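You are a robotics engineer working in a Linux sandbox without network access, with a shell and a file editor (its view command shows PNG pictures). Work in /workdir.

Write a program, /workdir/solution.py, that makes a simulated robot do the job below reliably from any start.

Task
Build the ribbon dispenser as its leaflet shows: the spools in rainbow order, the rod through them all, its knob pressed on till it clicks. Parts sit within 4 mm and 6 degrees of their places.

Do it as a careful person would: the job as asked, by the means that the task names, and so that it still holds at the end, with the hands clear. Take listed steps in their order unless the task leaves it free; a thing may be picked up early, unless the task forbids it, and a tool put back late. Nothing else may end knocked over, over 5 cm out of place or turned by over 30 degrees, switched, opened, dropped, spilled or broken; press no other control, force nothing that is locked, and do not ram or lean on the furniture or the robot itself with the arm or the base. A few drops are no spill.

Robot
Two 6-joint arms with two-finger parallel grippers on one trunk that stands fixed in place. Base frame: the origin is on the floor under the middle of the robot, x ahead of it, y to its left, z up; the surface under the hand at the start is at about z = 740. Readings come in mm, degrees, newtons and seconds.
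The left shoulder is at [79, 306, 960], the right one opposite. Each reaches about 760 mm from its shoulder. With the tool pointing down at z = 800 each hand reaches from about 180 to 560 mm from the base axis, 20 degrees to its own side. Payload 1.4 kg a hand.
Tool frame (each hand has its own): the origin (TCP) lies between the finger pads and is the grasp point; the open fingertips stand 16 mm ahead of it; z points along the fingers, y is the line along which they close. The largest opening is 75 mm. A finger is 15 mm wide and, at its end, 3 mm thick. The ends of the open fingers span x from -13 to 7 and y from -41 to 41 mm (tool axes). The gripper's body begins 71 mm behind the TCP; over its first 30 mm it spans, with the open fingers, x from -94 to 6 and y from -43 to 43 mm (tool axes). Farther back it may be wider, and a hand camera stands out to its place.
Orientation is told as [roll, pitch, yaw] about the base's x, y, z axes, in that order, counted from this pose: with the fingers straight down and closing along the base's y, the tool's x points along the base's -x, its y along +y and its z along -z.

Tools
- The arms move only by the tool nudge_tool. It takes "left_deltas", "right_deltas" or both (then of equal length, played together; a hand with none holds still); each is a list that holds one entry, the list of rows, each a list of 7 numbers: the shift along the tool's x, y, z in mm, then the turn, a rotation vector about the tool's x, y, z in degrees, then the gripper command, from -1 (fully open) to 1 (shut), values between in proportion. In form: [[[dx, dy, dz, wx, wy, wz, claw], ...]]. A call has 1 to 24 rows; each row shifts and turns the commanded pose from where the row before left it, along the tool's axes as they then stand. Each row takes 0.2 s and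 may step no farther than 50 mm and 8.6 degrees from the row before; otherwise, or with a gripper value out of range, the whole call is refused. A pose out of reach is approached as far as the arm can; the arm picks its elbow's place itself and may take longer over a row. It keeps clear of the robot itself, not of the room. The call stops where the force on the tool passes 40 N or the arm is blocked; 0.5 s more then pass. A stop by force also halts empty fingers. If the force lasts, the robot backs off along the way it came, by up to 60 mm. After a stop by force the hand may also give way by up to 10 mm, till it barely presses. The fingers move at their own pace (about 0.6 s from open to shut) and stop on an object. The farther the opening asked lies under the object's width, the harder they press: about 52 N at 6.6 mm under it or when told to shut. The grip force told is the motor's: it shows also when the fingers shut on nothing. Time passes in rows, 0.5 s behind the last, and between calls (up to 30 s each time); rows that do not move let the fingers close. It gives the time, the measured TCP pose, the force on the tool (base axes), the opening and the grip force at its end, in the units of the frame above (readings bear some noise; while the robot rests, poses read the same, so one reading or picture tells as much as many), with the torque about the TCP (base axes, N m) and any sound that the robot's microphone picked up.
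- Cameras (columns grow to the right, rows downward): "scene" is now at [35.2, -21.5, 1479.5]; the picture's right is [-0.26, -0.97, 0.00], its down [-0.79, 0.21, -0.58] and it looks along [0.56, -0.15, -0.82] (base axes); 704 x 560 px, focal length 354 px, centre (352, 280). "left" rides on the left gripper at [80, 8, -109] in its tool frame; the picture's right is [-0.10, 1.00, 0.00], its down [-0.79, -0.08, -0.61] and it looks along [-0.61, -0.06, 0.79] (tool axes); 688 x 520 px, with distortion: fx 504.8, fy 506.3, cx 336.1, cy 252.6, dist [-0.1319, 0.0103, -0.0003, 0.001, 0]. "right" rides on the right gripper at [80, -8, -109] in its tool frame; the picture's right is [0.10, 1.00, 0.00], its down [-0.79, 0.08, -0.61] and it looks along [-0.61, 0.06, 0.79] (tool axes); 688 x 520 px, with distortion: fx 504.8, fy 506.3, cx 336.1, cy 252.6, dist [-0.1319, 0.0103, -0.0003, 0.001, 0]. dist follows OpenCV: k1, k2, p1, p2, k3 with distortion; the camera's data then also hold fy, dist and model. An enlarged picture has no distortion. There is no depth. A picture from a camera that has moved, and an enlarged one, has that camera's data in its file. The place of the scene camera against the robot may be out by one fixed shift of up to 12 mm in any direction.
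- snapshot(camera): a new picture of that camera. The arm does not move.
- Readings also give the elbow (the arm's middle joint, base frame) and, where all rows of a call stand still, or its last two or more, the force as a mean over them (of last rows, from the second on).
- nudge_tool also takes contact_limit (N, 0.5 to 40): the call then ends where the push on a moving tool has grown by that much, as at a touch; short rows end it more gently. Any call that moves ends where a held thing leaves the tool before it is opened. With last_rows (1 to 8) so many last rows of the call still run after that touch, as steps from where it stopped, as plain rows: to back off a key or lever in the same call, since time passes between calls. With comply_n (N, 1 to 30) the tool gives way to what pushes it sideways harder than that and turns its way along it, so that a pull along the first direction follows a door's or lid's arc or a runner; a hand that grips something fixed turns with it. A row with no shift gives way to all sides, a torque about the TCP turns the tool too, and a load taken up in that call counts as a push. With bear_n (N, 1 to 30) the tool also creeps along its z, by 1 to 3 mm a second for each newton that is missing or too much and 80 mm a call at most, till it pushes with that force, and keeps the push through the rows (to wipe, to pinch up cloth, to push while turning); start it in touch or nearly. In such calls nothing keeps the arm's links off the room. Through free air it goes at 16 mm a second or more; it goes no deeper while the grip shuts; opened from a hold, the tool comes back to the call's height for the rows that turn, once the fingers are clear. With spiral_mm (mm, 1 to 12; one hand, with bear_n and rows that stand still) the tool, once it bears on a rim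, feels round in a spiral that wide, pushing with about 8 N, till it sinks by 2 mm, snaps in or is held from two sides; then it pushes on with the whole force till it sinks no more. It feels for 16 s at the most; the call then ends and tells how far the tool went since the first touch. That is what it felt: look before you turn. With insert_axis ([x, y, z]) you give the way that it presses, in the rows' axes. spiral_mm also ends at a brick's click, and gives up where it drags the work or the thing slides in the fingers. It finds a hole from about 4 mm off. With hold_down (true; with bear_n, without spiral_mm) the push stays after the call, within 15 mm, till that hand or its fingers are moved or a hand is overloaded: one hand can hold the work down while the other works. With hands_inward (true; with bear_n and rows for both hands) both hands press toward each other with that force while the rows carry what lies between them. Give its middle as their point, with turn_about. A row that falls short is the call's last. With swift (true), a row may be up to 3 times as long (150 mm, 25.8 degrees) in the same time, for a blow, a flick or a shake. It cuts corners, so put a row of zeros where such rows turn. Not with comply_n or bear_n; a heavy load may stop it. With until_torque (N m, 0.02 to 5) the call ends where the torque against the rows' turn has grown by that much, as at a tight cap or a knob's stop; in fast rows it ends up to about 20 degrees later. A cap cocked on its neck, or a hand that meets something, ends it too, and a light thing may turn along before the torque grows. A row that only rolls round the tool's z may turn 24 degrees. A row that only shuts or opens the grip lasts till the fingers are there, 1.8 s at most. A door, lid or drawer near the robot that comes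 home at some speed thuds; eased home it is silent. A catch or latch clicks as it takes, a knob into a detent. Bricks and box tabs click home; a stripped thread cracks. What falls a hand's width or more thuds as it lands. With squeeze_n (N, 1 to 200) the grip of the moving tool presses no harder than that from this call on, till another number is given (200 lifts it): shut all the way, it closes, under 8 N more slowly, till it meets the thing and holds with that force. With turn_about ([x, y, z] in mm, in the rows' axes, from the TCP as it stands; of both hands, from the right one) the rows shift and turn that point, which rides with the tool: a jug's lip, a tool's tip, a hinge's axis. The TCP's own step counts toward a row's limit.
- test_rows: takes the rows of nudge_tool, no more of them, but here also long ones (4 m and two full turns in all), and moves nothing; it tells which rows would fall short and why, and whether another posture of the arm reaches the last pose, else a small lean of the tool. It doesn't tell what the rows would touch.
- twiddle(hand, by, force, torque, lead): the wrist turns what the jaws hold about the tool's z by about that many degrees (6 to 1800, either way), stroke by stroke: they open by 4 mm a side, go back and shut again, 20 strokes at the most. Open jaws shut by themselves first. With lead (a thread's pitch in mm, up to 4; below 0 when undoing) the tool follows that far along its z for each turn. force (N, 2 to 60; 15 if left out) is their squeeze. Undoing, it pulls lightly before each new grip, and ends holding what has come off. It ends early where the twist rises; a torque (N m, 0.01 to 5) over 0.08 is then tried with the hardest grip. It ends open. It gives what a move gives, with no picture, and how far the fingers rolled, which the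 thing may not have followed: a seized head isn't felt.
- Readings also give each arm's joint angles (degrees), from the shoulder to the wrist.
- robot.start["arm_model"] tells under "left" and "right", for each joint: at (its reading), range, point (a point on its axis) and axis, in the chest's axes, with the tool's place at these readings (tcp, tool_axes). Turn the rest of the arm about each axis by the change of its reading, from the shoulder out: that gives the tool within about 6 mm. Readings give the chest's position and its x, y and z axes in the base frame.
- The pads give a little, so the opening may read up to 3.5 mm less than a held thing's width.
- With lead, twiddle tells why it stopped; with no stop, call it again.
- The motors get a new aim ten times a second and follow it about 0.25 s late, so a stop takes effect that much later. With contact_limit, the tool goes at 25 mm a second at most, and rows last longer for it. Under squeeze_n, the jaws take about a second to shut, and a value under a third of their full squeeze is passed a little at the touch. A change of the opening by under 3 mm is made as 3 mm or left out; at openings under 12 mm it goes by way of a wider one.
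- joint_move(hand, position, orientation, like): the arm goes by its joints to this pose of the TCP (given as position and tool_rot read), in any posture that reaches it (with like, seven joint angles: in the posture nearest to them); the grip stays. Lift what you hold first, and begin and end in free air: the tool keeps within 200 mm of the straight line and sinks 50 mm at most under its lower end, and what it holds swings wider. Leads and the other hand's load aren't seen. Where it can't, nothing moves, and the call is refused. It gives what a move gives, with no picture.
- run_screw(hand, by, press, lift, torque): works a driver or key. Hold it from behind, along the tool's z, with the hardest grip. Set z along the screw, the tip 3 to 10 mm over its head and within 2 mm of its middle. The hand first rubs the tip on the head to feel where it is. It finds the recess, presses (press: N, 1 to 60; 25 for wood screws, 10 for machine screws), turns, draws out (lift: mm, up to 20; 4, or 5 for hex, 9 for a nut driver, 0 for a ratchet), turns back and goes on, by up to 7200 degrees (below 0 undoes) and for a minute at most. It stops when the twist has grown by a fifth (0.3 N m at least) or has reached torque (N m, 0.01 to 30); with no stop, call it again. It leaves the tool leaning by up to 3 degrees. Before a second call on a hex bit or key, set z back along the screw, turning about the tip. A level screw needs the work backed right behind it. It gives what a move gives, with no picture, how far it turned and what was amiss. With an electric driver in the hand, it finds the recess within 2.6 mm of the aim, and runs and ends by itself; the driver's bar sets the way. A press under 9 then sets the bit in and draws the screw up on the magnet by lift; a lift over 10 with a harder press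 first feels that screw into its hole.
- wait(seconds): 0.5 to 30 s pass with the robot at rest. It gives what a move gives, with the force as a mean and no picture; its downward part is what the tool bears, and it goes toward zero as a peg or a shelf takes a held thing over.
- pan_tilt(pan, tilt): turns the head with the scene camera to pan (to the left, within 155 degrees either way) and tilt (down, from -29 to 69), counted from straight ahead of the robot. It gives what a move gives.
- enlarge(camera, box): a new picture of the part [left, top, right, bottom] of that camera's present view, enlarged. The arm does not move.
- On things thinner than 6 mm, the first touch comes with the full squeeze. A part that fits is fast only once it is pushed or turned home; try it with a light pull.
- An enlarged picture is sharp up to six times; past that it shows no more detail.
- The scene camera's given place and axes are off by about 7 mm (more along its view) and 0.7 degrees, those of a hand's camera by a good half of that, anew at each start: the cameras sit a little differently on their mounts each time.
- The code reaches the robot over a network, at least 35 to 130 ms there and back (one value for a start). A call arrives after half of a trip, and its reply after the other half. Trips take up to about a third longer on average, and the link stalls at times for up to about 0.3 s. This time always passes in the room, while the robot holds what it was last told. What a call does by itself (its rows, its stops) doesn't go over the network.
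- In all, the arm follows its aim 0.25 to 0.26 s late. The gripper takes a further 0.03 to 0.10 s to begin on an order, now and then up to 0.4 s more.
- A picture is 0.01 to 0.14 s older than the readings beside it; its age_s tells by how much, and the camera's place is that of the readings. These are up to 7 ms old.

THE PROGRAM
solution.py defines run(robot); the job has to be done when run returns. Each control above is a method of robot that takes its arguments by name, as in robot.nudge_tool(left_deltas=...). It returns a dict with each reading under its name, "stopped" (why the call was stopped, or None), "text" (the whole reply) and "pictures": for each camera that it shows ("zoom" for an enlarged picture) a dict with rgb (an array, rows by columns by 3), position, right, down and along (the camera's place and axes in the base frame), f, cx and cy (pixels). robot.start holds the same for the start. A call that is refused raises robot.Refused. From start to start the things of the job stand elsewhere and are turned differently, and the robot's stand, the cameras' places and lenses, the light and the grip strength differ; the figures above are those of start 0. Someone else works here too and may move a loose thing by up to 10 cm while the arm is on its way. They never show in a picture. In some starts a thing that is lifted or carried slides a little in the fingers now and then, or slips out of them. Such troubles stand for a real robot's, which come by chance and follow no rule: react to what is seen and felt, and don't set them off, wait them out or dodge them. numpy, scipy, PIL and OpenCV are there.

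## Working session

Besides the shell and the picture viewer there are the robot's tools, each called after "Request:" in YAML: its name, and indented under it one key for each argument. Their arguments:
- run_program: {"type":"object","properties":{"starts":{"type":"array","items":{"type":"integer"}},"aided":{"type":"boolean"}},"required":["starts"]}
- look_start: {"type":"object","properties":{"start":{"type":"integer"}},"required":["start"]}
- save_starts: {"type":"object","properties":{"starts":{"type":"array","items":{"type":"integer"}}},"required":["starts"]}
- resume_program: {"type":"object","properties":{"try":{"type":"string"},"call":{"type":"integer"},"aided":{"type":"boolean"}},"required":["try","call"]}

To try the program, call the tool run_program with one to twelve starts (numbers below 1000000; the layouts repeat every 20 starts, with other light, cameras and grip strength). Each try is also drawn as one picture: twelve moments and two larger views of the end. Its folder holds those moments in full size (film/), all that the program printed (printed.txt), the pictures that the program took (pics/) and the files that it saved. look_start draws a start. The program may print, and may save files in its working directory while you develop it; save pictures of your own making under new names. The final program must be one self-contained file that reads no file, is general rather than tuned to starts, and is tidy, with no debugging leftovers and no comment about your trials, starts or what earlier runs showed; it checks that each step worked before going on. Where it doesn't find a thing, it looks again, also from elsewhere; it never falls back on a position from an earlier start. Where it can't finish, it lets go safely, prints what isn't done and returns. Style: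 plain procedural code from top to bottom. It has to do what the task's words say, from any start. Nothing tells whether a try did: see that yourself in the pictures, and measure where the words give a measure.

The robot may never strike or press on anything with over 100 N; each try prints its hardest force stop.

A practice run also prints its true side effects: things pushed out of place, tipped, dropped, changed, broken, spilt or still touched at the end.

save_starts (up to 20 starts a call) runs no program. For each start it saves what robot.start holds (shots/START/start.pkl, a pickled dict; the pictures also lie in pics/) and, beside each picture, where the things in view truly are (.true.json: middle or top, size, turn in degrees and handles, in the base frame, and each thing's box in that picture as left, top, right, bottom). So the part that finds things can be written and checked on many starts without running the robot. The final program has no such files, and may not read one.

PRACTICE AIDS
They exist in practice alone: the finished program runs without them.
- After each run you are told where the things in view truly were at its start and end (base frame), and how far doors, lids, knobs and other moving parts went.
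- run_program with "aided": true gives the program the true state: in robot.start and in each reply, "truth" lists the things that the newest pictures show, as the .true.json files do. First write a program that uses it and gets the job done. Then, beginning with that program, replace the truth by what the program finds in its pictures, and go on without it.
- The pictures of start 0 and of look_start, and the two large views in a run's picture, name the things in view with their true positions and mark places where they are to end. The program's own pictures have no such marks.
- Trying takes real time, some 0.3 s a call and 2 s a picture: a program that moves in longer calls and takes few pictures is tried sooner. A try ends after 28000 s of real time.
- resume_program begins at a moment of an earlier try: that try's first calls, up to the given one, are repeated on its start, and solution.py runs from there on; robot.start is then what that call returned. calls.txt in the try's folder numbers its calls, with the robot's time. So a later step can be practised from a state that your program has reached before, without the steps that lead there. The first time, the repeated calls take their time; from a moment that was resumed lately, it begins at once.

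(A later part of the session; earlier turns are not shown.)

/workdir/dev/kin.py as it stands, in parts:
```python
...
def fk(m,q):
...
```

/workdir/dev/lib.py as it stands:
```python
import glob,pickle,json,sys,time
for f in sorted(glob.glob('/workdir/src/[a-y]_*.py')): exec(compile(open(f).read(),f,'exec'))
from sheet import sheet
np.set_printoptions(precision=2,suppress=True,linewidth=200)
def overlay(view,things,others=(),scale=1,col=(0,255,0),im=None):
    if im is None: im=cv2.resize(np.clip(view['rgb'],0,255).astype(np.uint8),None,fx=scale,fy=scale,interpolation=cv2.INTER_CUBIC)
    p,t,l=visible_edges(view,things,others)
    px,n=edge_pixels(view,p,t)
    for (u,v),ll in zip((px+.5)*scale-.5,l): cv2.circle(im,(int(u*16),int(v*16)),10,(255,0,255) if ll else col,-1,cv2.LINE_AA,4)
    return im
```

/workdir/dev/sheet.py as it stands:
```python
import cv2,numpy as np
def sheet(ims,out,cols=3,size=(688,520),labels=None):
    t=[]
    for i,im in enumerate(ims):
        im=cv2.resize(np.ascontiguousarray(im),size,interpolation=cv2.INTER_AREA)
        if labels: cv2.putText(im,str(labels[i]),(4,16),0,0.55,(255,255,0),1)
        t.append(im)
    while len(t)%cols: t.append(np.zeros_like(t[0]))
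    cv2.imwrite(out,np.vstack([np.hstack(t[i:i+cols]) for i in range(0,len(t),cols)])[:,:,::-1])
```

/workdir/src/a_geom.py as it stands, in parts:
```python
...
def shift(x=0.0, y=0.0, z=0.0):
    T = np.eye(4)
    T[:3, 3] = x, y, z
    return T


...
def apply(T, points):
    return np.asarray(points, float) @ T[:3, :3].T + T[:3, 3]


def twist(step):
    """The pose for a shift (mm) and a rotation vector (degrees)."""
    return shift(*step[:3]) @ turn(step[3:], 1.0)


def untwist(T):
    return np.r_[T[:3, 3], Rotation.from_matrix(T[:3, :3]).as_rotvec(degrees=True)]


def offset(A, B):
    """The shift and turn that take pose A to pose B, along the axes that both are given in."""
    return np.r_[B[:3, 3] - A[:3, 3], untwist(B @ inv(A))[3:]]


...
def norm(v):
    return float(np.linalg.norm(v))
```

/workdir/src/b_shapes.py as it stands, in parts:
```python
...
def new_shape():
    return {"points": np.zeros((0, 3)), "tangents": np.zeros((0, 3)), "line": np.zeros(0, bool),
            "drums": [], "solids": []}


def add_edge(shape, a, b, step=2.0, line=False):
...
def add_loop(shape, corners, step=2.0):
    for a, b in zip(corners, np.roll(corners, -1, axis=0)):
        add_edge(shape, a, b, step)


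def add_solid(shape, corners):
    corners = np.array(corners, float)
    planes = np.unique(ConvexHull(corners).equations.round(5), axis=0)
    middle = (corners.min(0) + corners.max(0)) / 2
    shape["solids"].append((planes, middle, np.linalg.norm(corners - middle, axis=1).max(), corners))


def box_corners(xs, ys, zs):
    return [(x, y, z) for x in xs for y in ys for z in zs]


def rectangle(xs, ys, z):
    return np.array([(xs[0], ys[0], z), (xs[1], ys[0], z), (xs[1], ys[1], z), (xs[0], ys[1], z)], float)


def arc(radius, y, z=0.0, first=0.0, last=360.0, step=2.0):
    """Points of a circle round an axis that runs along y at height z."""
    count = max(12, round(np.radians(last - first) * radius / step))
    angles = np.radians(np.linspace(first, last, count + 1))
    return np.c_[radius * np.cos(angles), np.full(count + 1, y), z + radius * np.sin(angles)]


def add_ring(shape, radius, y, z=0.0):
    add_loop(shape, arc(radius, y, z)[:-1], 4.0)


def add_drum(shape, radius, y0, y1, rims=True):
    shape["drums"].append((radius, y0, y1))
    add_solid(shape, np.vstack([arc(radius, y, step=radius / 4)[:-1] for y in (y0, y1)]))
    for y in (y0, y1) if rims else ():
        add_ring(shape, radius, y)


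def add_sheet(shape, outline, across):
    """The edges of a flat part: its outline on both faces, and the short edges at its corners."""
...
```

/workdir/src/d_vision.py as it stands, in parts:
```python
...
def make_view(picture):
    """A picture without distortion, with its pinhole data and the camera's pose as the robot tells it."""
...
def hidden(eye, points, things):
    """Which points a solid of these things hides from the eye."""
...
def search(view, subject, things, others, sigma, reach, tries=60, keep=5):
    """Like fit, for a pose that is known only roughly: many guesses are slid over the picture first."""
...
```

```bash
cd /workdir
cp runs/007*/data.pkl dev/d7.pkl; cat >> src/b_shapes.py <<'EOF'


# The kit's frame has its origin on the mat under the middle of the base board, z up and y along the rod.

BOARD_TOP, SLOT_FLOOR, AXIS_HEIGHT, PLATE_TOP = 20.0, 8.0, 48.0, 92.0
PLATE_Y, DIVIDER_YS, RAIL_X = 91.0, (-60.0, -30.0, 0.0, 30.0, 60.0), 37.0


def board_shape():
    shape = new_shape()
    add_loop(shape, rectangle((-51.9, 51.9), (-111.9, 111.9), BOARD_TOP), 3.0)
    add_solid(shape, box_corners((-52, 52), (-112, 112), (0, BOARD_TOP)))
    for y, half in [(-PLATE_Y, 3.4), (PLATE_Y, 3.4)] + [(y, 2.4) for y in DIVIDER_YS]:
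        for side in (-1, 1):
            add_edge(shape, (-28.4, y + side * half, BOARD_TOP), (28.4, y + side * half, BOARD_TOP), 3.0)
            add_edge(shape, (side * 28.45, y - half, BOARD_TOP), (side * 28.45, y + half, BOARD_TOP), 1.0)
    for y in range(-75, 76, 30):
        for x in (-19, 19):
            add_solid(shape, box_corners((x - 2.5, x + 2.5), (y - 10, y + 10), (BOARD_TOP, BOARD_TOP + 3)))
    return shape


def mat_shape():
    shape = new_shape()
    add_loop(shape, rectangle((-160.3, 159.6), (-389.8, 389.8), 0), 6.0)
    for x in range(-140, 141, 20):
        add_edge(shape, (x - 0.1, -385, 0), (x - 0.1, 385, 0), 8.0, True)
    for y in range(-370, 371, 20):
        add_edge(shape, (-155, y - 0.1, 0), (155, y - 0.1, 0), 8.0, True)
    return shape


def plate_shape():
    shape = new_shape()
    half = [(28, 0), (28, 12.4), (48, 12.4), (48, 84), (40.4, 84), (40.4, 74), (33.6, 74), (33.6, 84)]
    add_sheet(shape, [(x, 0, z) for x, z in half] + [(-x, 0, z) for x, z in half[::-1]], 6 * Y)
    for y in (-3, 3):
        add_ring(shape, 5.9, y, 40)
    for xs, zs in (((-28, 28), (0, 20)), ((-48, 48), (12.4, 74)), ((-33.6, 33.6), (70, 84)),
                   ((40.4, 48), (70, 84)), ((-48, -40.4), (70, 84))):
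        add_solid(shape, box_corners(xs, (-3, 3), zs))
    return shape


def divider_shape():
    shape = new_shape()
    outline = np.vstack([arc(28, 0, 46, 0, 180, 4.0), [(-28, 0, 0), (28, 0, 0)]])
    add_sheet(shape, outline, 4 * Y)
    add_solid(shape, np.vstack([outline - 2 * Y, outline + 2 * Y]))
    for y in (-2, 2):
        add_ring(shape, 9, y, 40)
    return shape


def spool_shape():
    shape = new_shape()
    add_drum(shape, 26.3, -9.8, 9.8, False)
    add_drum(shape, 28, -11, -9.8)
    add_drum(shape, 28, 9.8, 11)
    for y in (-11, 11):
        add_ring(shape, 10, y)
        add_ring(shape, 15.2, y)
    return shape


def rod_shape():
    shape = new_shape()
    add_drum(shape, 5, -91, 109.8, False)
    add_drum(shape, 12, -110, -92.5)
    for radius, y in ((8.9, -113), (10.5, -91), (5, 109.8), (2.6, 113)):
        add_ring(shape, radius, y)
    return shape


def knob_shape():
    shape = new_shape()
    add_drum(shape, 11.9, -11.5, 8.4)
    add_solid(shape, np.vstack([arc(11.9, 8.4, step=3.0)[:-1], arc(9.1, 11.5, step=3.0)[:-1]]))
    add_ring(shape, 9.1, 11.5)
    add_ring(shape, 5.2, -11.5)
    return shape


def rail_shape():
    shape = new_shape()
    half = [(87.6, 0), (87.6, 10), (94.4, 10), (94.4, 0), (108, 0), (108, 20)]
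    add_sheet(shape, [(0, y, z) for y, z in half] + [(0, -y, z) for y, z in half[::-1]], 6 * X)
    for ys, zs in (((-108, 108), (10, 20)), ((-87.6, 87.6), (0, 15)), ((94.4, 108), (0, 15)), ((-108, -94.4), (0, 15))):
        add_solid(shape, box_corners((-3, 3), ys, zs))
    return shape


def finger_outline(width):
    """The edges of the fingers that their own camera sees against the room, in the tool's frame."""
    shape = new_shape()
    for side in (-1, 1):
        for a, b, step in (((6.57, 4.34, 5), (6.65, 7.78, -14), 1.0), ((6.82, 11.27, -22), (6.79, 23.0, -50), 2.0),
                           ((-18.0, 0.16, 0), (-46.0, 2.02, -31.4), 2.0), ((6.0, 0.7, 15.3), (6.0, 1.8, 15.3), 0.3)):
            add_edge(shape, *((x, side * (width / 2 + y), z) for x, y, z in (a, b)), step)
    return shape


def gripper_shape(width):
    """The gripper's solids, a little oversize, in the tool's frame."""
    shape = new_shape()
    sections = [(16.3, -6.5, 3.3), (-14, -32, 8.8), (-52, -76, 25), (-72, -94, 27)]
    for side in (-1, 1):
        for pair in zip(sections, sections[1:]):
            add_solid(shape, [(x, side * (width / 2 + y), z) for z, back, thick in pair for x in (back, 7.5) for y in (-0.2, thick)])
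    add_solid(shape, box_corners((-96, 10), (-66, 66), (-101, -62)))
    add_solid(shape, box_corners((-94, -10), (-34, 34), (-205, -101)))
    return shape


SHAPES = {"board": board_shape(), "mat": mat_shape(), "plate": plate_shape(), "divider": divider_shape(),
          "spool": spool_shape(), "rod": rod_shape(), "knob": knob_shape(), "rail": rail_shape()}
EOF
cd dev; cat >> lib.py <<'EOF'
def tool_of(r,h):
    T=shift(*r[h+'_position']);T[:3,:3]=Rotation.from_euler('xyz',r[h+'_tool_rot'],degrees=True).as_matrix();return T@DOWN
def kit0():
    T=lambda k,x,y,z:dict(kind=k,shape=SHAPES[k],pose=shift(x,y,z))
    return [T('board',0,0,0),T('mat',-35,0,0)]+[T('plate',25,y,0) for y in (360,315)]+[T('divider',x,y,0) for x,y in ((70,260),(70,215),(70,170),(-25,260),(-25,215))]+[T('spool',x,y,28) for x in (-30,70) for y in (-200,-270,-340)]+[T('rod',-135,-9,16),T('rail',-110,-265,0),T('rail',-160,-265,0),T('knob',-110,200,12)]
def origin(s):
    c=json.load(open(f'/workdir/shots/{s%20}/pics/000_scene.true.json'))['things'][0]['centre'];return np.array([c[0]-25,c[1]-360,746])
MOUNT0={"left":twist([80.1,7.9,-108.9,-28.45,-31.35,91.78]),"right":twist([80.1,-7.9,-108.7,-30.56,-27.70,81.11])}
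EOF
cat > t6.py <<'EOF'
from lib import *
L=pickle.load(open('d7.pkl','rb'));K=shift(*-origin(4));W=kit0();M={};out=[]
for tag,h,pic,r in L:
    v=make_view(pic)
    if tag=='c':
        v['pose']=MOUNT0[h];print(search(v,v,[dict(shape=finger_outline(r[h+'_width']),pose=np.eye(4))],[],[3,3,5,.3,.3,.3],40,20,3)['match']);M[h]=v['pose'];E=np.eye(4);continue
    told=K@v['told']@inv(MOUNT0[h])
    v['pose']=told@(E if tag!='big' else np.eye(4))@M[h]
    v['cover']=[dict(shape=gripper_shape(r[h+'_width']),pose=v['pose']@inv(M[h]))]
    # cover rides with the camera: mask instead
    uu,vv=np.meshgrid(np.arange(0,v['valid'].shape[1],4),np.arange(0,v['valid'].shape[0],4))
    P=np.c_[(np.c_[uu.ravel(),vv.ravel()]-v['centre'])/v['f'],np.ones(uu.size)]*400
    hid=hidden(v['pose'][:3,3],apply(v['pose'],P),v.pop('cover')).reshape(uu.shape).astype(np.uint8)
    v['valid']=v['valid']*(1-cv2.dilate(cv2.resize(hid,v['valid'].shape[::-1],interpolation=cv2.INTER_NEAREST),np.ones((11,11),np.uint8)))
    t=time.time()
    res=search(v,v,W,[],[10,10,10,2,2,2],70,40,4) if tag in('big','limit') else fit([v],v,W,[],[3,3,3,1,1,1],reaches=(16,8,4,3))
    true=v['pose']@inv(M[h]);E=inv(told)@true
    out.append((tag,h,told,true,np.array(r[h+'_joint angles']),r,res))
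    if tag!='small': print(tag,h,told[:3,3].round(1),offset(told,true),round(res['match'],2),int(res['count']),(told[:3,3]-apply(K,r[h+'_position'])).round(1))
pickle.dump(out,open('o7.pkl','wb'))
S=[o for o in out if o[0]=='small']
e=np.array([offset(o[2],o[3]) for o in S]);print('small: E std',e.std(0),'step std',np.diff(e,axis=0).std(0))
d=np.array([untwist(inv(a[3])@b[3])-b[5]['d'] for a,b in zip(S,S[1:])]);print('true motion - asked',d.std(0))
d=np.array([untwist(inv(a[2])@b[2])-b[5]['d'] for a,b in zip(S,S[1:])]);print('told motion - asked',d.std(0))
print(e[:12])
EOF
python3 t6.py
```

```text
0.9570996448945487
0.9363007112937811
big right [-100.8   23.   130.4] [ 0.88 -3.08 -2.49  1.05  0.4  -2.22] 0.87 1382 [-0.3  0.2 -0.2]
big right [-122.5 -145.2  148.9] [-0.87  0.5  -0.82  1.09  0.29 -2.65] 0.83 2181 [-0.1  0.  -0.1]
big right [ -95.2 -270.6  149.4] [-1.51  0.57  0.79  0.46  1.15 -2.69] 0.78 3118 [ 0.  -1.1  0. ]
big right [-121.2  -30.1  132.4] [-2.04 -4.01 -0.77 -0.6   1.53 -2.83] 0.81 1380 [ 0.2 -0.2  0.1]
big right [-144.8 -149.5  128.6] [-0.32  0.41 -0.53  1.    0.22 -2.71] 0.8 2216 [-0.5 -0.1 -0.1]
big right [ -69.9 -191.8  139. ] [-0.63  0.31 -0.66  2.04  0.3  -2.08] 0.82 1455 [-0.2 -0.1 -0.2]
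big right [-43.9 -49.7 143.6] [-2.27 -3.3  -0.79 -0.46  1.26 -3.03] 0.81 1933 [ 0.  -0.8 -0.1]
big right [-140.5   29.6  135.3] [-1.9  -3.58 -1.96 -0.85  1.   -2.87] 0.84 838 [-0.1 -0.5 -0.1]
big right [-87.  -30.2 143. ] [-0.37 -0.91 -1.97  1.25  0.48 -1.98] 0.87 1271 [-0.2 -0.2 -0. ]
big right [-155.  -110.4  140.7] [-0.34 -0.32 -0.91  0.43  0.29 -2.91] 0.82 2102 [ 0.2 -0.4 -0.1]
big right [-82.2  -8.6 141.2] [-2.47 -3.17 -1.26 -0.63  1.12 -2.93] 0.84 1516 [ 0.4 -0.3  0.5]
big right [ -58.7 -116.3  137.3] [-2.48 -2.29  0.23 -0.13  1.85 -2.69] 0.8 2015 [ 0.1 -1.   0. ]
big right [-142.3  -19.   146.1] [ 0.34 -2.5  -2.28  0.96  0.38 -2.39] 0.84 1982 [-0.2 -0.1 -0.2]
big right [-137.5  -22.9  130.6] [-0.25 -1.05 -1.52  0.19  0.23 -2.86] 0.82 1694 [-0.1 -0.2 -0.1]
big right [-57.9  -5.1 149.6] [-2.99 -2.08 -1.27 -0.61  1.5  -2.64] 0.82 1556 [ 0.3 -0.5  0.1]
big right [-123.7 -280.5  143.3] [-1.13 -0.17  0.59  0.5   1.21 -2.67] 0.8 2571 [ 0.  -1.  -0.3]
limit right [ -95.1 -129.1   16.4] [ 0.73 -1.39 -0.23  0.05  0.24 -3.15] 0.83 597 [ 0.2 -0.2 -0.1]
down2 right [ -94.9 -128.9   15.7] [ 0.68 -1.55 -0.22  0.03  0.23 -3.18] 0.83 589 [ 0.4 -0.1  0. ]
down2 right [ -94.8 -128.9   15.7] [ 0.64 -1.54 -0.15  0.03  0.24 -3.17] 0.83 590 [ 0.4 -0.1  0.2]
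down2 right [ -94.7 -129.    15.5] [ 0.55 -1.43  0.04  0.04  0.24 -3.17] 0.83 590 [ 0.5 -0.1  0.1]
down2 right [ -94.6 -129.2   15.4] [ 0.43 -1.22  0.14  0.03  0.25 -3.13] 0.83 589 [ 0.5 -0.1  0.1]
side2 right [ -94.8 -128.1   15.3] [ 0.57 -2.33  0.25  0.05  0.26 -3.26] 0.83 589 [ 0.6 -0.2 -0.3]
side2 right [ -94.8 -127.9   15.3] [ 0.65 -2.48  0.18  0.04  0.26 -3.27] 0.82 587 [ 0.6 -0.2 -0.3]
side2 right [ -94.9 -127.7   15.4] [ 0.81 -2.66  0.2  -0.    0.24 -3.27] 0.83 584 [ 0.4 -0.3 -0.3]
up4 right [ -95.  -127.7   15.5] [ 0.93 -2.64 -0.   -0.01  0.23 -3.28] 0.84 585 [ 0.3 -0.2 -0.4]
up4 right [ -95.1 -127.6   15.8] [ 0.95 -2.55 -0.25  0.    0.21 -3.27] 0.83 584 [ 0.4 -0.3 -0.1]
up4 right [ -96.  -126.    16.4] [ 1.06 -2.21 -0.56  0.01  0.17 -3.25] 0.83 592 [ 0.3 -0.2 -0.1]
up4 right [ -95.5 -126.    20.5] [ 1.07 -2.02 -0.56  0.01  0.16 -3.23] 0.84 633 [ 0.3 -0.3 -0. ]
bear right [ -92.4 -124.6   15.1] [ 0.86 -2.31  0.41  0.03  0.22 -3.24] 0.83 601 [ 0.4 -0.4 -0. ]
up right [ -93.3 -125.1   15.7] [ 1.02 -1.97 -0.19  0.02  0.18 -3.22] 0.83 598 [ 0.4 -0.2 -0.2]
big left [-114.7  248.   162.6] [ 1.14  6.97  7.02  1.04 -0.24 -2.69] 0.39 2120 [-0.1  0.1  0.1]
big left [-114.3  161.6  165. ] [ 1.85  1.05  0.33  4.61 -1.31 -4.74] 0.86 2161 [-0.1  0.5 -0. ]
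big left [-88.7  45.9 147.9] [ 4.98 -3.37 -0.56  3.5  -3.09 -4.77] 0.83 2464 [-0.1  0.5  0.1]
big left [-86.2 169.5 167.3] [ 4.44 -3.64 -0.36  3.69 -2.34 -5.1 ] 0.8 2474 [-0.1  0.6  0.2]
big left [-118.8  270.8  146. ] [ 0.41  0.52  0.19  4.58 -0.41 -4.96] 0.84 1910 [ 0.3  0.5 -0.2]
big left [-44.6 253.  157. ] [ 0.17 -1.48 -0.41  4.65 -0.31 -4.86] 0.84 1663 [-0.1  0.2  0.4]
big left [-87.2 134.9 170.8] [ 5.24 -2.46 -0.39  3.64 -2.75 -4.71] 0.83 2768 [-0.1  0.6  0.1]
big left [-109.9  299.7  160.1] [-6.68  8.12 -2.88 -3.38 -4.3  -2.93] 0.31 2900 [-0.4  1.  -0.2]
big left [-113.2  173.4  147.4] [ 6.59  0.27  1.46  4.61 -1.2  -2.32] 0.42 2080 [-0.3 -0.  -0.4]
big left [-72.8  47.4 168.3] [ 0.73 -0.21  0.69  5.38 -1.75 -3.67] 0.89 1372 [-0.4 -0.3  0.1]
big left [-47.4 227.6 164. ] [ 3.68 -4.49  0.18  3.69 -1.62 -5.34] 0.83 2280 [ 0.2  0.5 -0.1]
big left [-116.8   60.1  174.6] [ 5.14 -3.1  -1.69  3.47 -3.63 -4.29] 0.87 2579 [ 0.   0.7 -0.3]
small: E std [0.45 0.8  0.2  0.07 0.07 0.13] step std [0.5  0.99 0.27 0.04 0.05 0.13]
true motion - asked [1.22 1.58 2.06 0.21 0.36 0.25]
told motion - asked [1.22 0.95 1.84 0.21 0.36 0.21]
[[ 0.86 -3.01 -2.15  0.77  0.64 -2.84]
 [ 0.63 -2.47 -1.65  0.71  0.56 -2.72]
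 [ 0.73 -2.66 -2.11  0.68  0.61 -2.74]
 [-0.05 -1.29 -2.17  0.65  0.55 -2.61]
 [ 0.36 -2.13 -2.03  0.68  0.51 -2.68]
 [ 0.66 -2.84 -2.41  0.67  0.56 -2.78]
 [-0.18 -0.8  -2.04  0.64  0.51 -2.54]
 [ 0.01 -1.08 -1.99  0.69  0.51 -2.6 ]
 [-0.34 -0.81 -1.94  0.68  0.52 -2.58]
 [ 0.72 -3.   -2.11  0.75  0.42 -2.8 ]
 [ 0.64 -2.8  -2.54  0.72  0.44 -2.77]
 [ 0.33 -2.59 -1.98  0.74  0.37 -2.75]]
```

```bash
cd /workdir
cd dev; cat > t7.py <<'EOF'
from lib import *
from kin import fk,ik
O=pickle.load(open('o7.pkl','rb'));M=pickle.load(open('../shots/4/start.pkl','rb'))['arm_model'];org=origin(4)
def feats(h,q,told):
    t,R,P,A=fk(M[h],q);p=told[:3,3]+org
    J=np.vstack([np.radians(np.cross(A,p-P).T),A.T])
    Rt=told[:3,:3]
    B=np.zeros((6,6));B[:3,:3]=np.eye(3);B[3:,3:]=np.eye(3);B[:3,3:]=np.radians(np.cross(np.eye(3),told[:3,3]).T)
    T=np.zeros((6,6));T[:3,:3]=Rt;T[3:,3:]=Rt
    lev=J[2]/np.radians(300)
    return J,B,T,J*lev,np.linalg.norm(t-p)
for h in ('right','left'):
    D=[o for o in O if o[1]==h and o[0] in('big','limit') and o[6]['match']>.7]
    F=[feats(h,o[4],o[2]) for o in D];Yv=np.array([offset(o[2],o[3]) for o in D]);print(h,'fk err',np.round([f[4] for f in F],1))
    for name,sg in dict(joint=(3,0,0,0,0,0),jb=(3,10,1,0,0,0),jbt=(3,10,1,5,1,0),all=(3,10,1,10,3,1),bt=(0,10,4,5,3,0),wide=(3,20,4,20,3,1)).items():
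        s=np.r_[[sg[0]]*6,[sg[1]]*3,[sg[2]]*3,[sg[3]]*3,[sg[4]]*3,[sg[5]]*6]
        H=[np.hstack(f[:4])*s for f in F];w=1/np.array([.8,.8,.5,.12,.12,.15]);res=[]
        for k in range(len(D)+1):
            A=np.vstack([H[i]*w[:,None] for i in range(len(D)) if i!=k]);y=np.concatenate([Yv[i]*w for i in range(len(D)) if i!=k])
            x=np.linalg.solve(A.T@A+np.eye(len(s)),A.T@y)
            if k<len(D): res.append(Yv[k]-H[k]@x)
        print(name,np.sqrt(np.mean(np.square(res),0)),(x*s).round(1))
EOF
python3 t7.py
```

```text
right fk err [0.4 0.3 1.2 0.4 0.2 0.3 0.5 0.9 0.3 0.3 0.6 0.9 0.4 0.4 0.4 1.  0.9]
joint [1.02 1.2  0.82 0.34 0.21 0.17] [-0.4  0.2 -0.1  0.4 -0.   2.5  0.   0.   0.   0.   0.   0.   0.   0.   0.   0.   0.   0.   0.   0.   0.   0.   0.   0. ]
jb [0.48 0.65 0.43 0.15 0.15 0.1 ] [-0.3  0.7  0.5  0.1 -0.5  3.   5.5 -1.   7.4 -0.3 -1.1  0.3  0.   0.   0.   0.   0.   0.   0.   0.   0.   0.   0.   0. ]
jbt [0.54 0.71 0.41 0.06 0.14 0.1 ] [-0.4  0.9  0.4  0.1 -0.6  2.7  5.7 -0.7  8.1 -0.2 -1.3  0.2 -0.3  0.1 -0.5 -0.   0.2  0.3  0.   0.   0.   0.   0.   0. ]
all [0.44 0.69 0.31 0.06 0.11 0.1 ] [-0.3  0.1  0.9  0.4 -0.5  1.5  6.4 -0.5  6.5 -0.2 -1.3  0.3 -0.1  0.9 -0.1 -0.   0.2  1.5  0.  -0.4  0.7 -1.1 -0.2 -0. ]
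bt [0.99 1.53 0.66 0.46 0.18 0.16] [ 0.   0.   0.   0.   0.   0.  -0.5 -3.5 -1.2 -0.3  0.2 -0.2  0.   1.7  0.6 -0.1  0.1  2.8  0.   0.   0.   0.   0.   0. ]
wide [0.44 0.69 0.33 0.05 0.11 0.1 ] [-0.4  0.2  0.9  0.4 -0.5  1.5  6.3  0.   7.  -0.2 -1.4  0.3 -0.1  1.  -0.  -0.   0.2  1.5  0.  -0.4  0.7 -1.1 -0.2 -0. ]
left fk err [0.7 0.3 0.5 0.1 0.7 0.7 0.6 0.5 1.4]
joint [2.35 1.56 0.49 0.18 0.12 0.12] [ 1.7  1.3 -2.   1.4  3.9 -4.   0.   0.   0.   0.   0.   0.   0.   0.   0.   0.   0.   0.   0.   0.   0.   0.   0.   0. ]
jb [0.37 0.62 0.4  0.06 0.09 0.11] [ 1.2  0.4  0.4  0.5  3.6 -4.5  5.8 -6.7  5.8 -0.1 -0.6  0.   0.   0.   0.   0.   0.   0.   0.   0.   0.   0.   0.   0. ]
jbt [0.36 0.79 0.4  0.06 0.1  0.11] [ 1.2  0.4  0.5  0.3  3.6 -4.2  5.5 -6.9  3.7 -0.1 -0.5  0.1 -0.6  0.1 -2.1  0.   0.1  0.4  0.   0.   0.   0.   0.   0. ]
all [0.4  0.64 0.28 0.06 0.06 0.11] [ 1.3 -0.8  0.8  0.7  3.8 -2.5  6.5 -7.9  2.5 -0.3 -0.5  0.1 -0.5  1.5 -1.5  0.   0.1  2.   0.  -0.6  0.3 -0.3 -0.4 -0. ]
bt [1.15 1.61 4.42 0.44 0.82 0.31] [ 0.   0.   0.   0.   0.   0.   4.1  4.8 -4.7  2.7 -1.1  0.1 -0.6  3.5  1.2 -0.3  0.6  5.2  0.   0.   0.   0.   0.   0. ]
wide [0.41 0.62 0.29 0.06 0.06 0.11] [ 1.1 -0.7  0.9  0.6  3.8 -2.4  5.3 -9.7  3.5 -0.3 -0.5 -0.2 -0.5  1.5 -1.4 -0.   0.1  2.   0.  -0.6  0.3 -0.3 -0.5 -0. ]
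```

```bash
cd /workdir; ls; wc -l src/* dev/*.py; cat src/a_geom.py src/b_shapes.py
```

```text
dev
pics
runs
shots
solution.py
src
start0
   57 src/a_geom.py
  180 src/b_shapes.py
  235 src/d_vision.py
   43 dev/ba.py
   91 dev/geo.py
   34 dev/kin.py
   18 dev/lib.py
    9 dev/sheet.py
   12 dev/t1.py
   20 dev/t2.py
   27 dev/t3.py
   18 dev/t4.py
   62 dev/t5.py
   25 dev/t6.py
   22 dev/t7.py
  853 total
import cv2
import numpy as np
from scipy.spatial import ConvexHull
from scipy.spatial.transform import Rotation

# ---------------------------------------------------------------- poses (4 x 4 matrices, mm)

X, Y, Z = np.eye(3)
DOWN = np.diag([-1.0, 1.0, -1.0, 1.0])


def shift(x=0.0, y=0.0, z=0.0):
    T = np.eye(4)
    T[:3, 3] = x, y, z
    return T


def turn(axis, degrees):
    T = np.eye(4)
    T[:3, :3] = cv2.Rodrigues(np.radians(degrees) * np.asarray(axis, float))[0]
    return T


def inv(T):
    U = np.eye(4)
    U[:3, :3] = T[:3, :3].T
    U[:3, 3] = -T[:3, :3].T @ T[:3, 3]
    return U


def apply(T, points):
    return np.asarray(points, float) @ T[:3, :3].T + T[:3, 3]


def twist(step):
    """The pose for a shift (mm) and a rotation vector (degrees)."""
    return shift(*step[:3]) @ turn(step[3:], 1.0)


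def untwist(T):
    return np.r_[T[:3, 3], Rotation.from_matrix(T[:3, :3]).as_rotvec(degrees=True)]


def offset(A, B):
    """The shift and turn that take pose A to pose B, along the axes that both are given in."""
    return np.r_[B[:3, 3] - A[:3, 3], untwist(B @ inv(A))[3:]]


def moved(T, step):
    """Pose T shifted, and turned about its own origin, along the axes that it is given in."""
    U = turn(step[3:], 1.0) @ T
    U[:3, 3] = T[:3, 3] + step[:3]
    return U


def norm(v):
    return float(np.linalg.norm(v))


# ---------------------------------------------------------------- shapes: edges to look for, solids that hide them

def new_shape():
    return {"points": np.zeros((0, 3)), "tangents": np.zeros((0, 3)), "line": np.zeros(0, bool),
            "drums": [], "solids": []}


def add_edge(shape, a, b, step=2.0, line=False):
    a, b = np.array(a, float), np.array(b, float)
    count = max(1, round(norm(b - a) / step))
    along = np.linspace(0, 1, count + 2)[1:-1, None]
    shape["points"] = np.vstack([shape["points"], a + along * (b - a)])
    shape["tangents"] = np.vstack([shape["tangents"], np.tile((b - a) / norm(b - a), (count, 1))])
    shape["line"] = np.r_[shape["line"], np.full(count, line)]


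def add_loop(shape, corners, step=2.0):
    for a, b in zip(corners, np.roll(corners, -1, axis=0)):
        add_edge(shape, a, b, step)


def add_solid(shape, corners):
    corners = np.array(corners, float)
    planes = np.unique(ConvexHull(corners).equations.round(5), axis=0)
    middle = (corners.min(0) + corners.max(0)) / 2
    shape["solids"].append((planes, middle, np.linalg.norm(corners - middle, axis=1).max(), corners))


def box_corners(xs, ys, zs):
    return [(x, y, z) for x in xs for y in ys for z in zs]


def rectangle(xs, ys, z):
    return np.array([(xs[0], ys[0], z), (xs[1], ys[0], z), (xs[1], ys[1], z), (xs[0], ys[1], z)], float)


def arc(radius, y, z=0.0, first=0.0, last=360.0, step=2.0):
    """Points of a circle round an axis that runs along y at height z."""
    count = max(12, round(np.radians(last - first) * radius / step))
    angles = np.radians(np.linspace(first, last, count + 1))
    return np.c_[radius * np.cos(angles), np.full(count + 1, y), z + radius * np.sin(angles)]


def add_ring(shape, radius, y, z=0.0):
    add_loop(shape, arc(radius, y, z)[:-1], 4.0)


def add_drum(shape, radius, y0, y1, rims=True):
    shape["drums"].append((radius, y0, y1))
    add_solid(shape, np.vstack([arc(radius, y, step=radius / 4)[:-1] for y in (y0, y1)]))
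    for y in (y0, y1) if rims else ():
        add_ring(shape, radius, y)


def add_sheet(shape, outline, across):
    """The edges of a flat part: its outline on both faces, and the short edges at its corners."""
    outline, across = np.array(outline, float), np.array(across, float)
    for side in (-0.5, 0.5):
        add_loop(shape, outline + side * across)
    for before, corner, after in zip(np.roll(outline, 1, 0), outline, np.roll(outline, -1, 0)):
        if (corner - before) @ (after - corner) < 0.5 * norm(corner - before) * norm(after - corner):
            add_edge(shape, corner - across / 2, corner + across / 2, 1.0)


# The kit's frame has its origin on the mat under the middle of the base board, z up and y along the rod.

BOARD_TOP, SLOT_FLOOR, AXIS_HEIGHT, PLATE_TOP = 20.0, 8.0, 48.0, 92.0
PLATE_Y, DIVIDER_YS, RAIL_X = 91.0, (-60.0, -30.0, 0.0, 30.0, 60.0), 37.0


def board_shape():
    shape = new_shape()
    add_loop(shape, rectangle((-51.9, 51.9), (-111.9, 111.9), BOARD_TOP), 3.0)
    add_solid(shape, box_corners((-52, 52), (-112, 112), (0, BOARD_TOP)))
    for y, half in [(-PLATE_Y, 3.4), (PLATE_Y, 3.4)] + [(y, 2.4) for y in DIVIDER_YS]:
        for side in (-1, 1):
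            add_edge(shape, (-28.4, y + side * half, BOARD_TOP), (28.4, y + side * half, BOARD_TOP), 3.0)
            add_edge(shape, (side * 28.45, y - half, BOARD_TOP), (side * 28.45, y + half, BOARD_TOP), 1.0)
    for y in range(-75, 76, 30):
        for x in (-19, 19):
            add_solid(shape, box_corners((x - 2.5, x + 2.5), (y - 10, y + 10), (BOARD_TOP, BOARD_TOP + 3)))
    return shape


def mat_shape():
    shape = new_shape()
    add_loop(shape, rectangle((-160.3, 159.6), (-389.8, 389.8), 0), 6.0)
    for x in range(-140, 141, 20):
        add_edge(shape, (x - 0.1, -385, 0), (x - 0.1, 385, 0), 8.0, True)
    for y in range(-370, 371, 20):
        add_edge(shape, (-155, y - 0.1, 0), (155, y - 0.1, 0), 8.0, True)
    return shape


def plate_shape():
    shape = new_shape()
    half = [(28, 0), (28, 12.4), (48, 12.4), (48, 84), (40.4, 84), (40.4, 74), (33.6, 74), (33.6, 84)]
    add_sheet(shape, [(x, 0, z) for x, z in half] + [(-x, 0, z) for x, z in half[::-1]], 6 * Y)
    for y in (-3, 3):
        add_ring(shape, 5.9, y, 40)
    for xs, zs in (((-28, 28), (0, 20)), ((-48, 48), (12.4, 74)), ((-33.6, 33.6), (70, 84)),
                   ((40.4, 48), (70, 84)), ((-48, -40.4), (70, 84))):
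        add_solid(shape, box_corners(xs, (-3, 3), zs))
    return shape


def divider_shape():
    shape = new_shape()
    outline = np.vstack([arc(28, 0, 46, 0, 180, 4.0), [(-28, 0, 0), (28, 0, 0)]])
    add_sheet(shape, outline, 4 * Y)
    add_solid(shape, np.vstack([outline - 2 * Y, outline + 2 * Y]))
    for y in (-2, 2):
        add_ring(shape, 9, y, 40)
    return shape


def spool_shape():
    shape = new_shape()
    add_drum(shape, 26.3, -9.8, 9.8, False)
    add_drum(shape, 28, -11, -9.8)
    add_drum(shape, 28, 9.8, 11)
    for y in (-11, 11):
        add_ring(shape, 10, y)
        add_ring(shape, 15.2, y)
    return shape


def rod_shape():
    shape = new_shape()
    add_drum(shape, 5, -91, 109.8, False)
    add_drum(shape, 12, -110, -92.5)
    for radius, y in ((8.9, -113), (10.5, -91), (5, 109.8), (2.6, 113)):
        add_ring(shape, radius, y)
    return shape


def knob_shape():
    shape = new_shape()
    add_drum(shape, 11.9, -11.5, 8.4)
    add_solid(shape, np.vstack([arc(11.9, 8.4, step=3.0)[:-1], arc(9.1, 11.5, step=3.0)[:-1]]))
    add_ring(shape, 9.1, 11.5)
    add_ring(shape, 5.2, -11.5)
    return shape


def rail_shape():
    shape = new_shape()
    half = [(87.6, 0), (87.6, 10), (94.4, 10), (94.4, 0), (108, 0), (108, 20)]
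    add_sheet(shape, [(0, y, z) for y, z in half] + [(0, -y, z) for y, z in half[::-1]], 6 * X)
    for ys, zs in (((-108, 108), (10, 20)), ((-87.6, 87.6), (0, 15)), ((94.4, 108), (0, 15)), ((-108, -94.4), (0, 15))):
        add_solid(shape, box_corners((-3, 3), ys, zs))
    return shape


def finger_outline(width):
    """The edges of the fingers that their own camera sees against the room, in the tool's frame."""
    shape = new_shape()
    for side in (-1, 1):
        for a, b, step in (((6.57, 4.34, 5), (6.65, 7.78, -14), 1.0), ((6.82, 11.27, -22), (6.79, 23.0, -50), 2.0),
                           ((-18.0, 0.16, 0), (-46.0, 2.02, -31.4), 2.0), ((6.0, 0.7, 15.3), (6.0, 1.8, 15.3), 0.3)):
            add_edge(shape, *((x, side * (width / 2 + y), z) for x, y, z in (a, b)), step)
    return shape


def gripper_shape(width):
    """The gripper's solids, a little oversize, in the tool's frame."""
    shape = new_shape()
    sections = [(16.3, -6.5, 3.3), (-14, -32, 8.8), (-52, -76, 25), (-72, -94, 27)]
    for side in (-1, 1):
        for pair in zip(sections, sections[1:]):
            add_solid(shape, [(x, side * (width / 2 + y), z) for z, back, thick in pair for x in (back, 7.5) for y in (-0.2, thick)])
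    add_solid(shape, box_corners((-96, 10), (-66, 66), (-101, -62)))
    add_solid(shape, box_corners((-94, -10), (-34, 34), (-205, -101)))
    return shape


SHAPES = {"board": board_shape(), "mat": mat_shape(), "plate": plate_shape(), "divider": divider_shape(),
          "spool": spool_shape(), "rod": rod_shape(), "knob": knob_shape(), "rail": rail_shape()}
```

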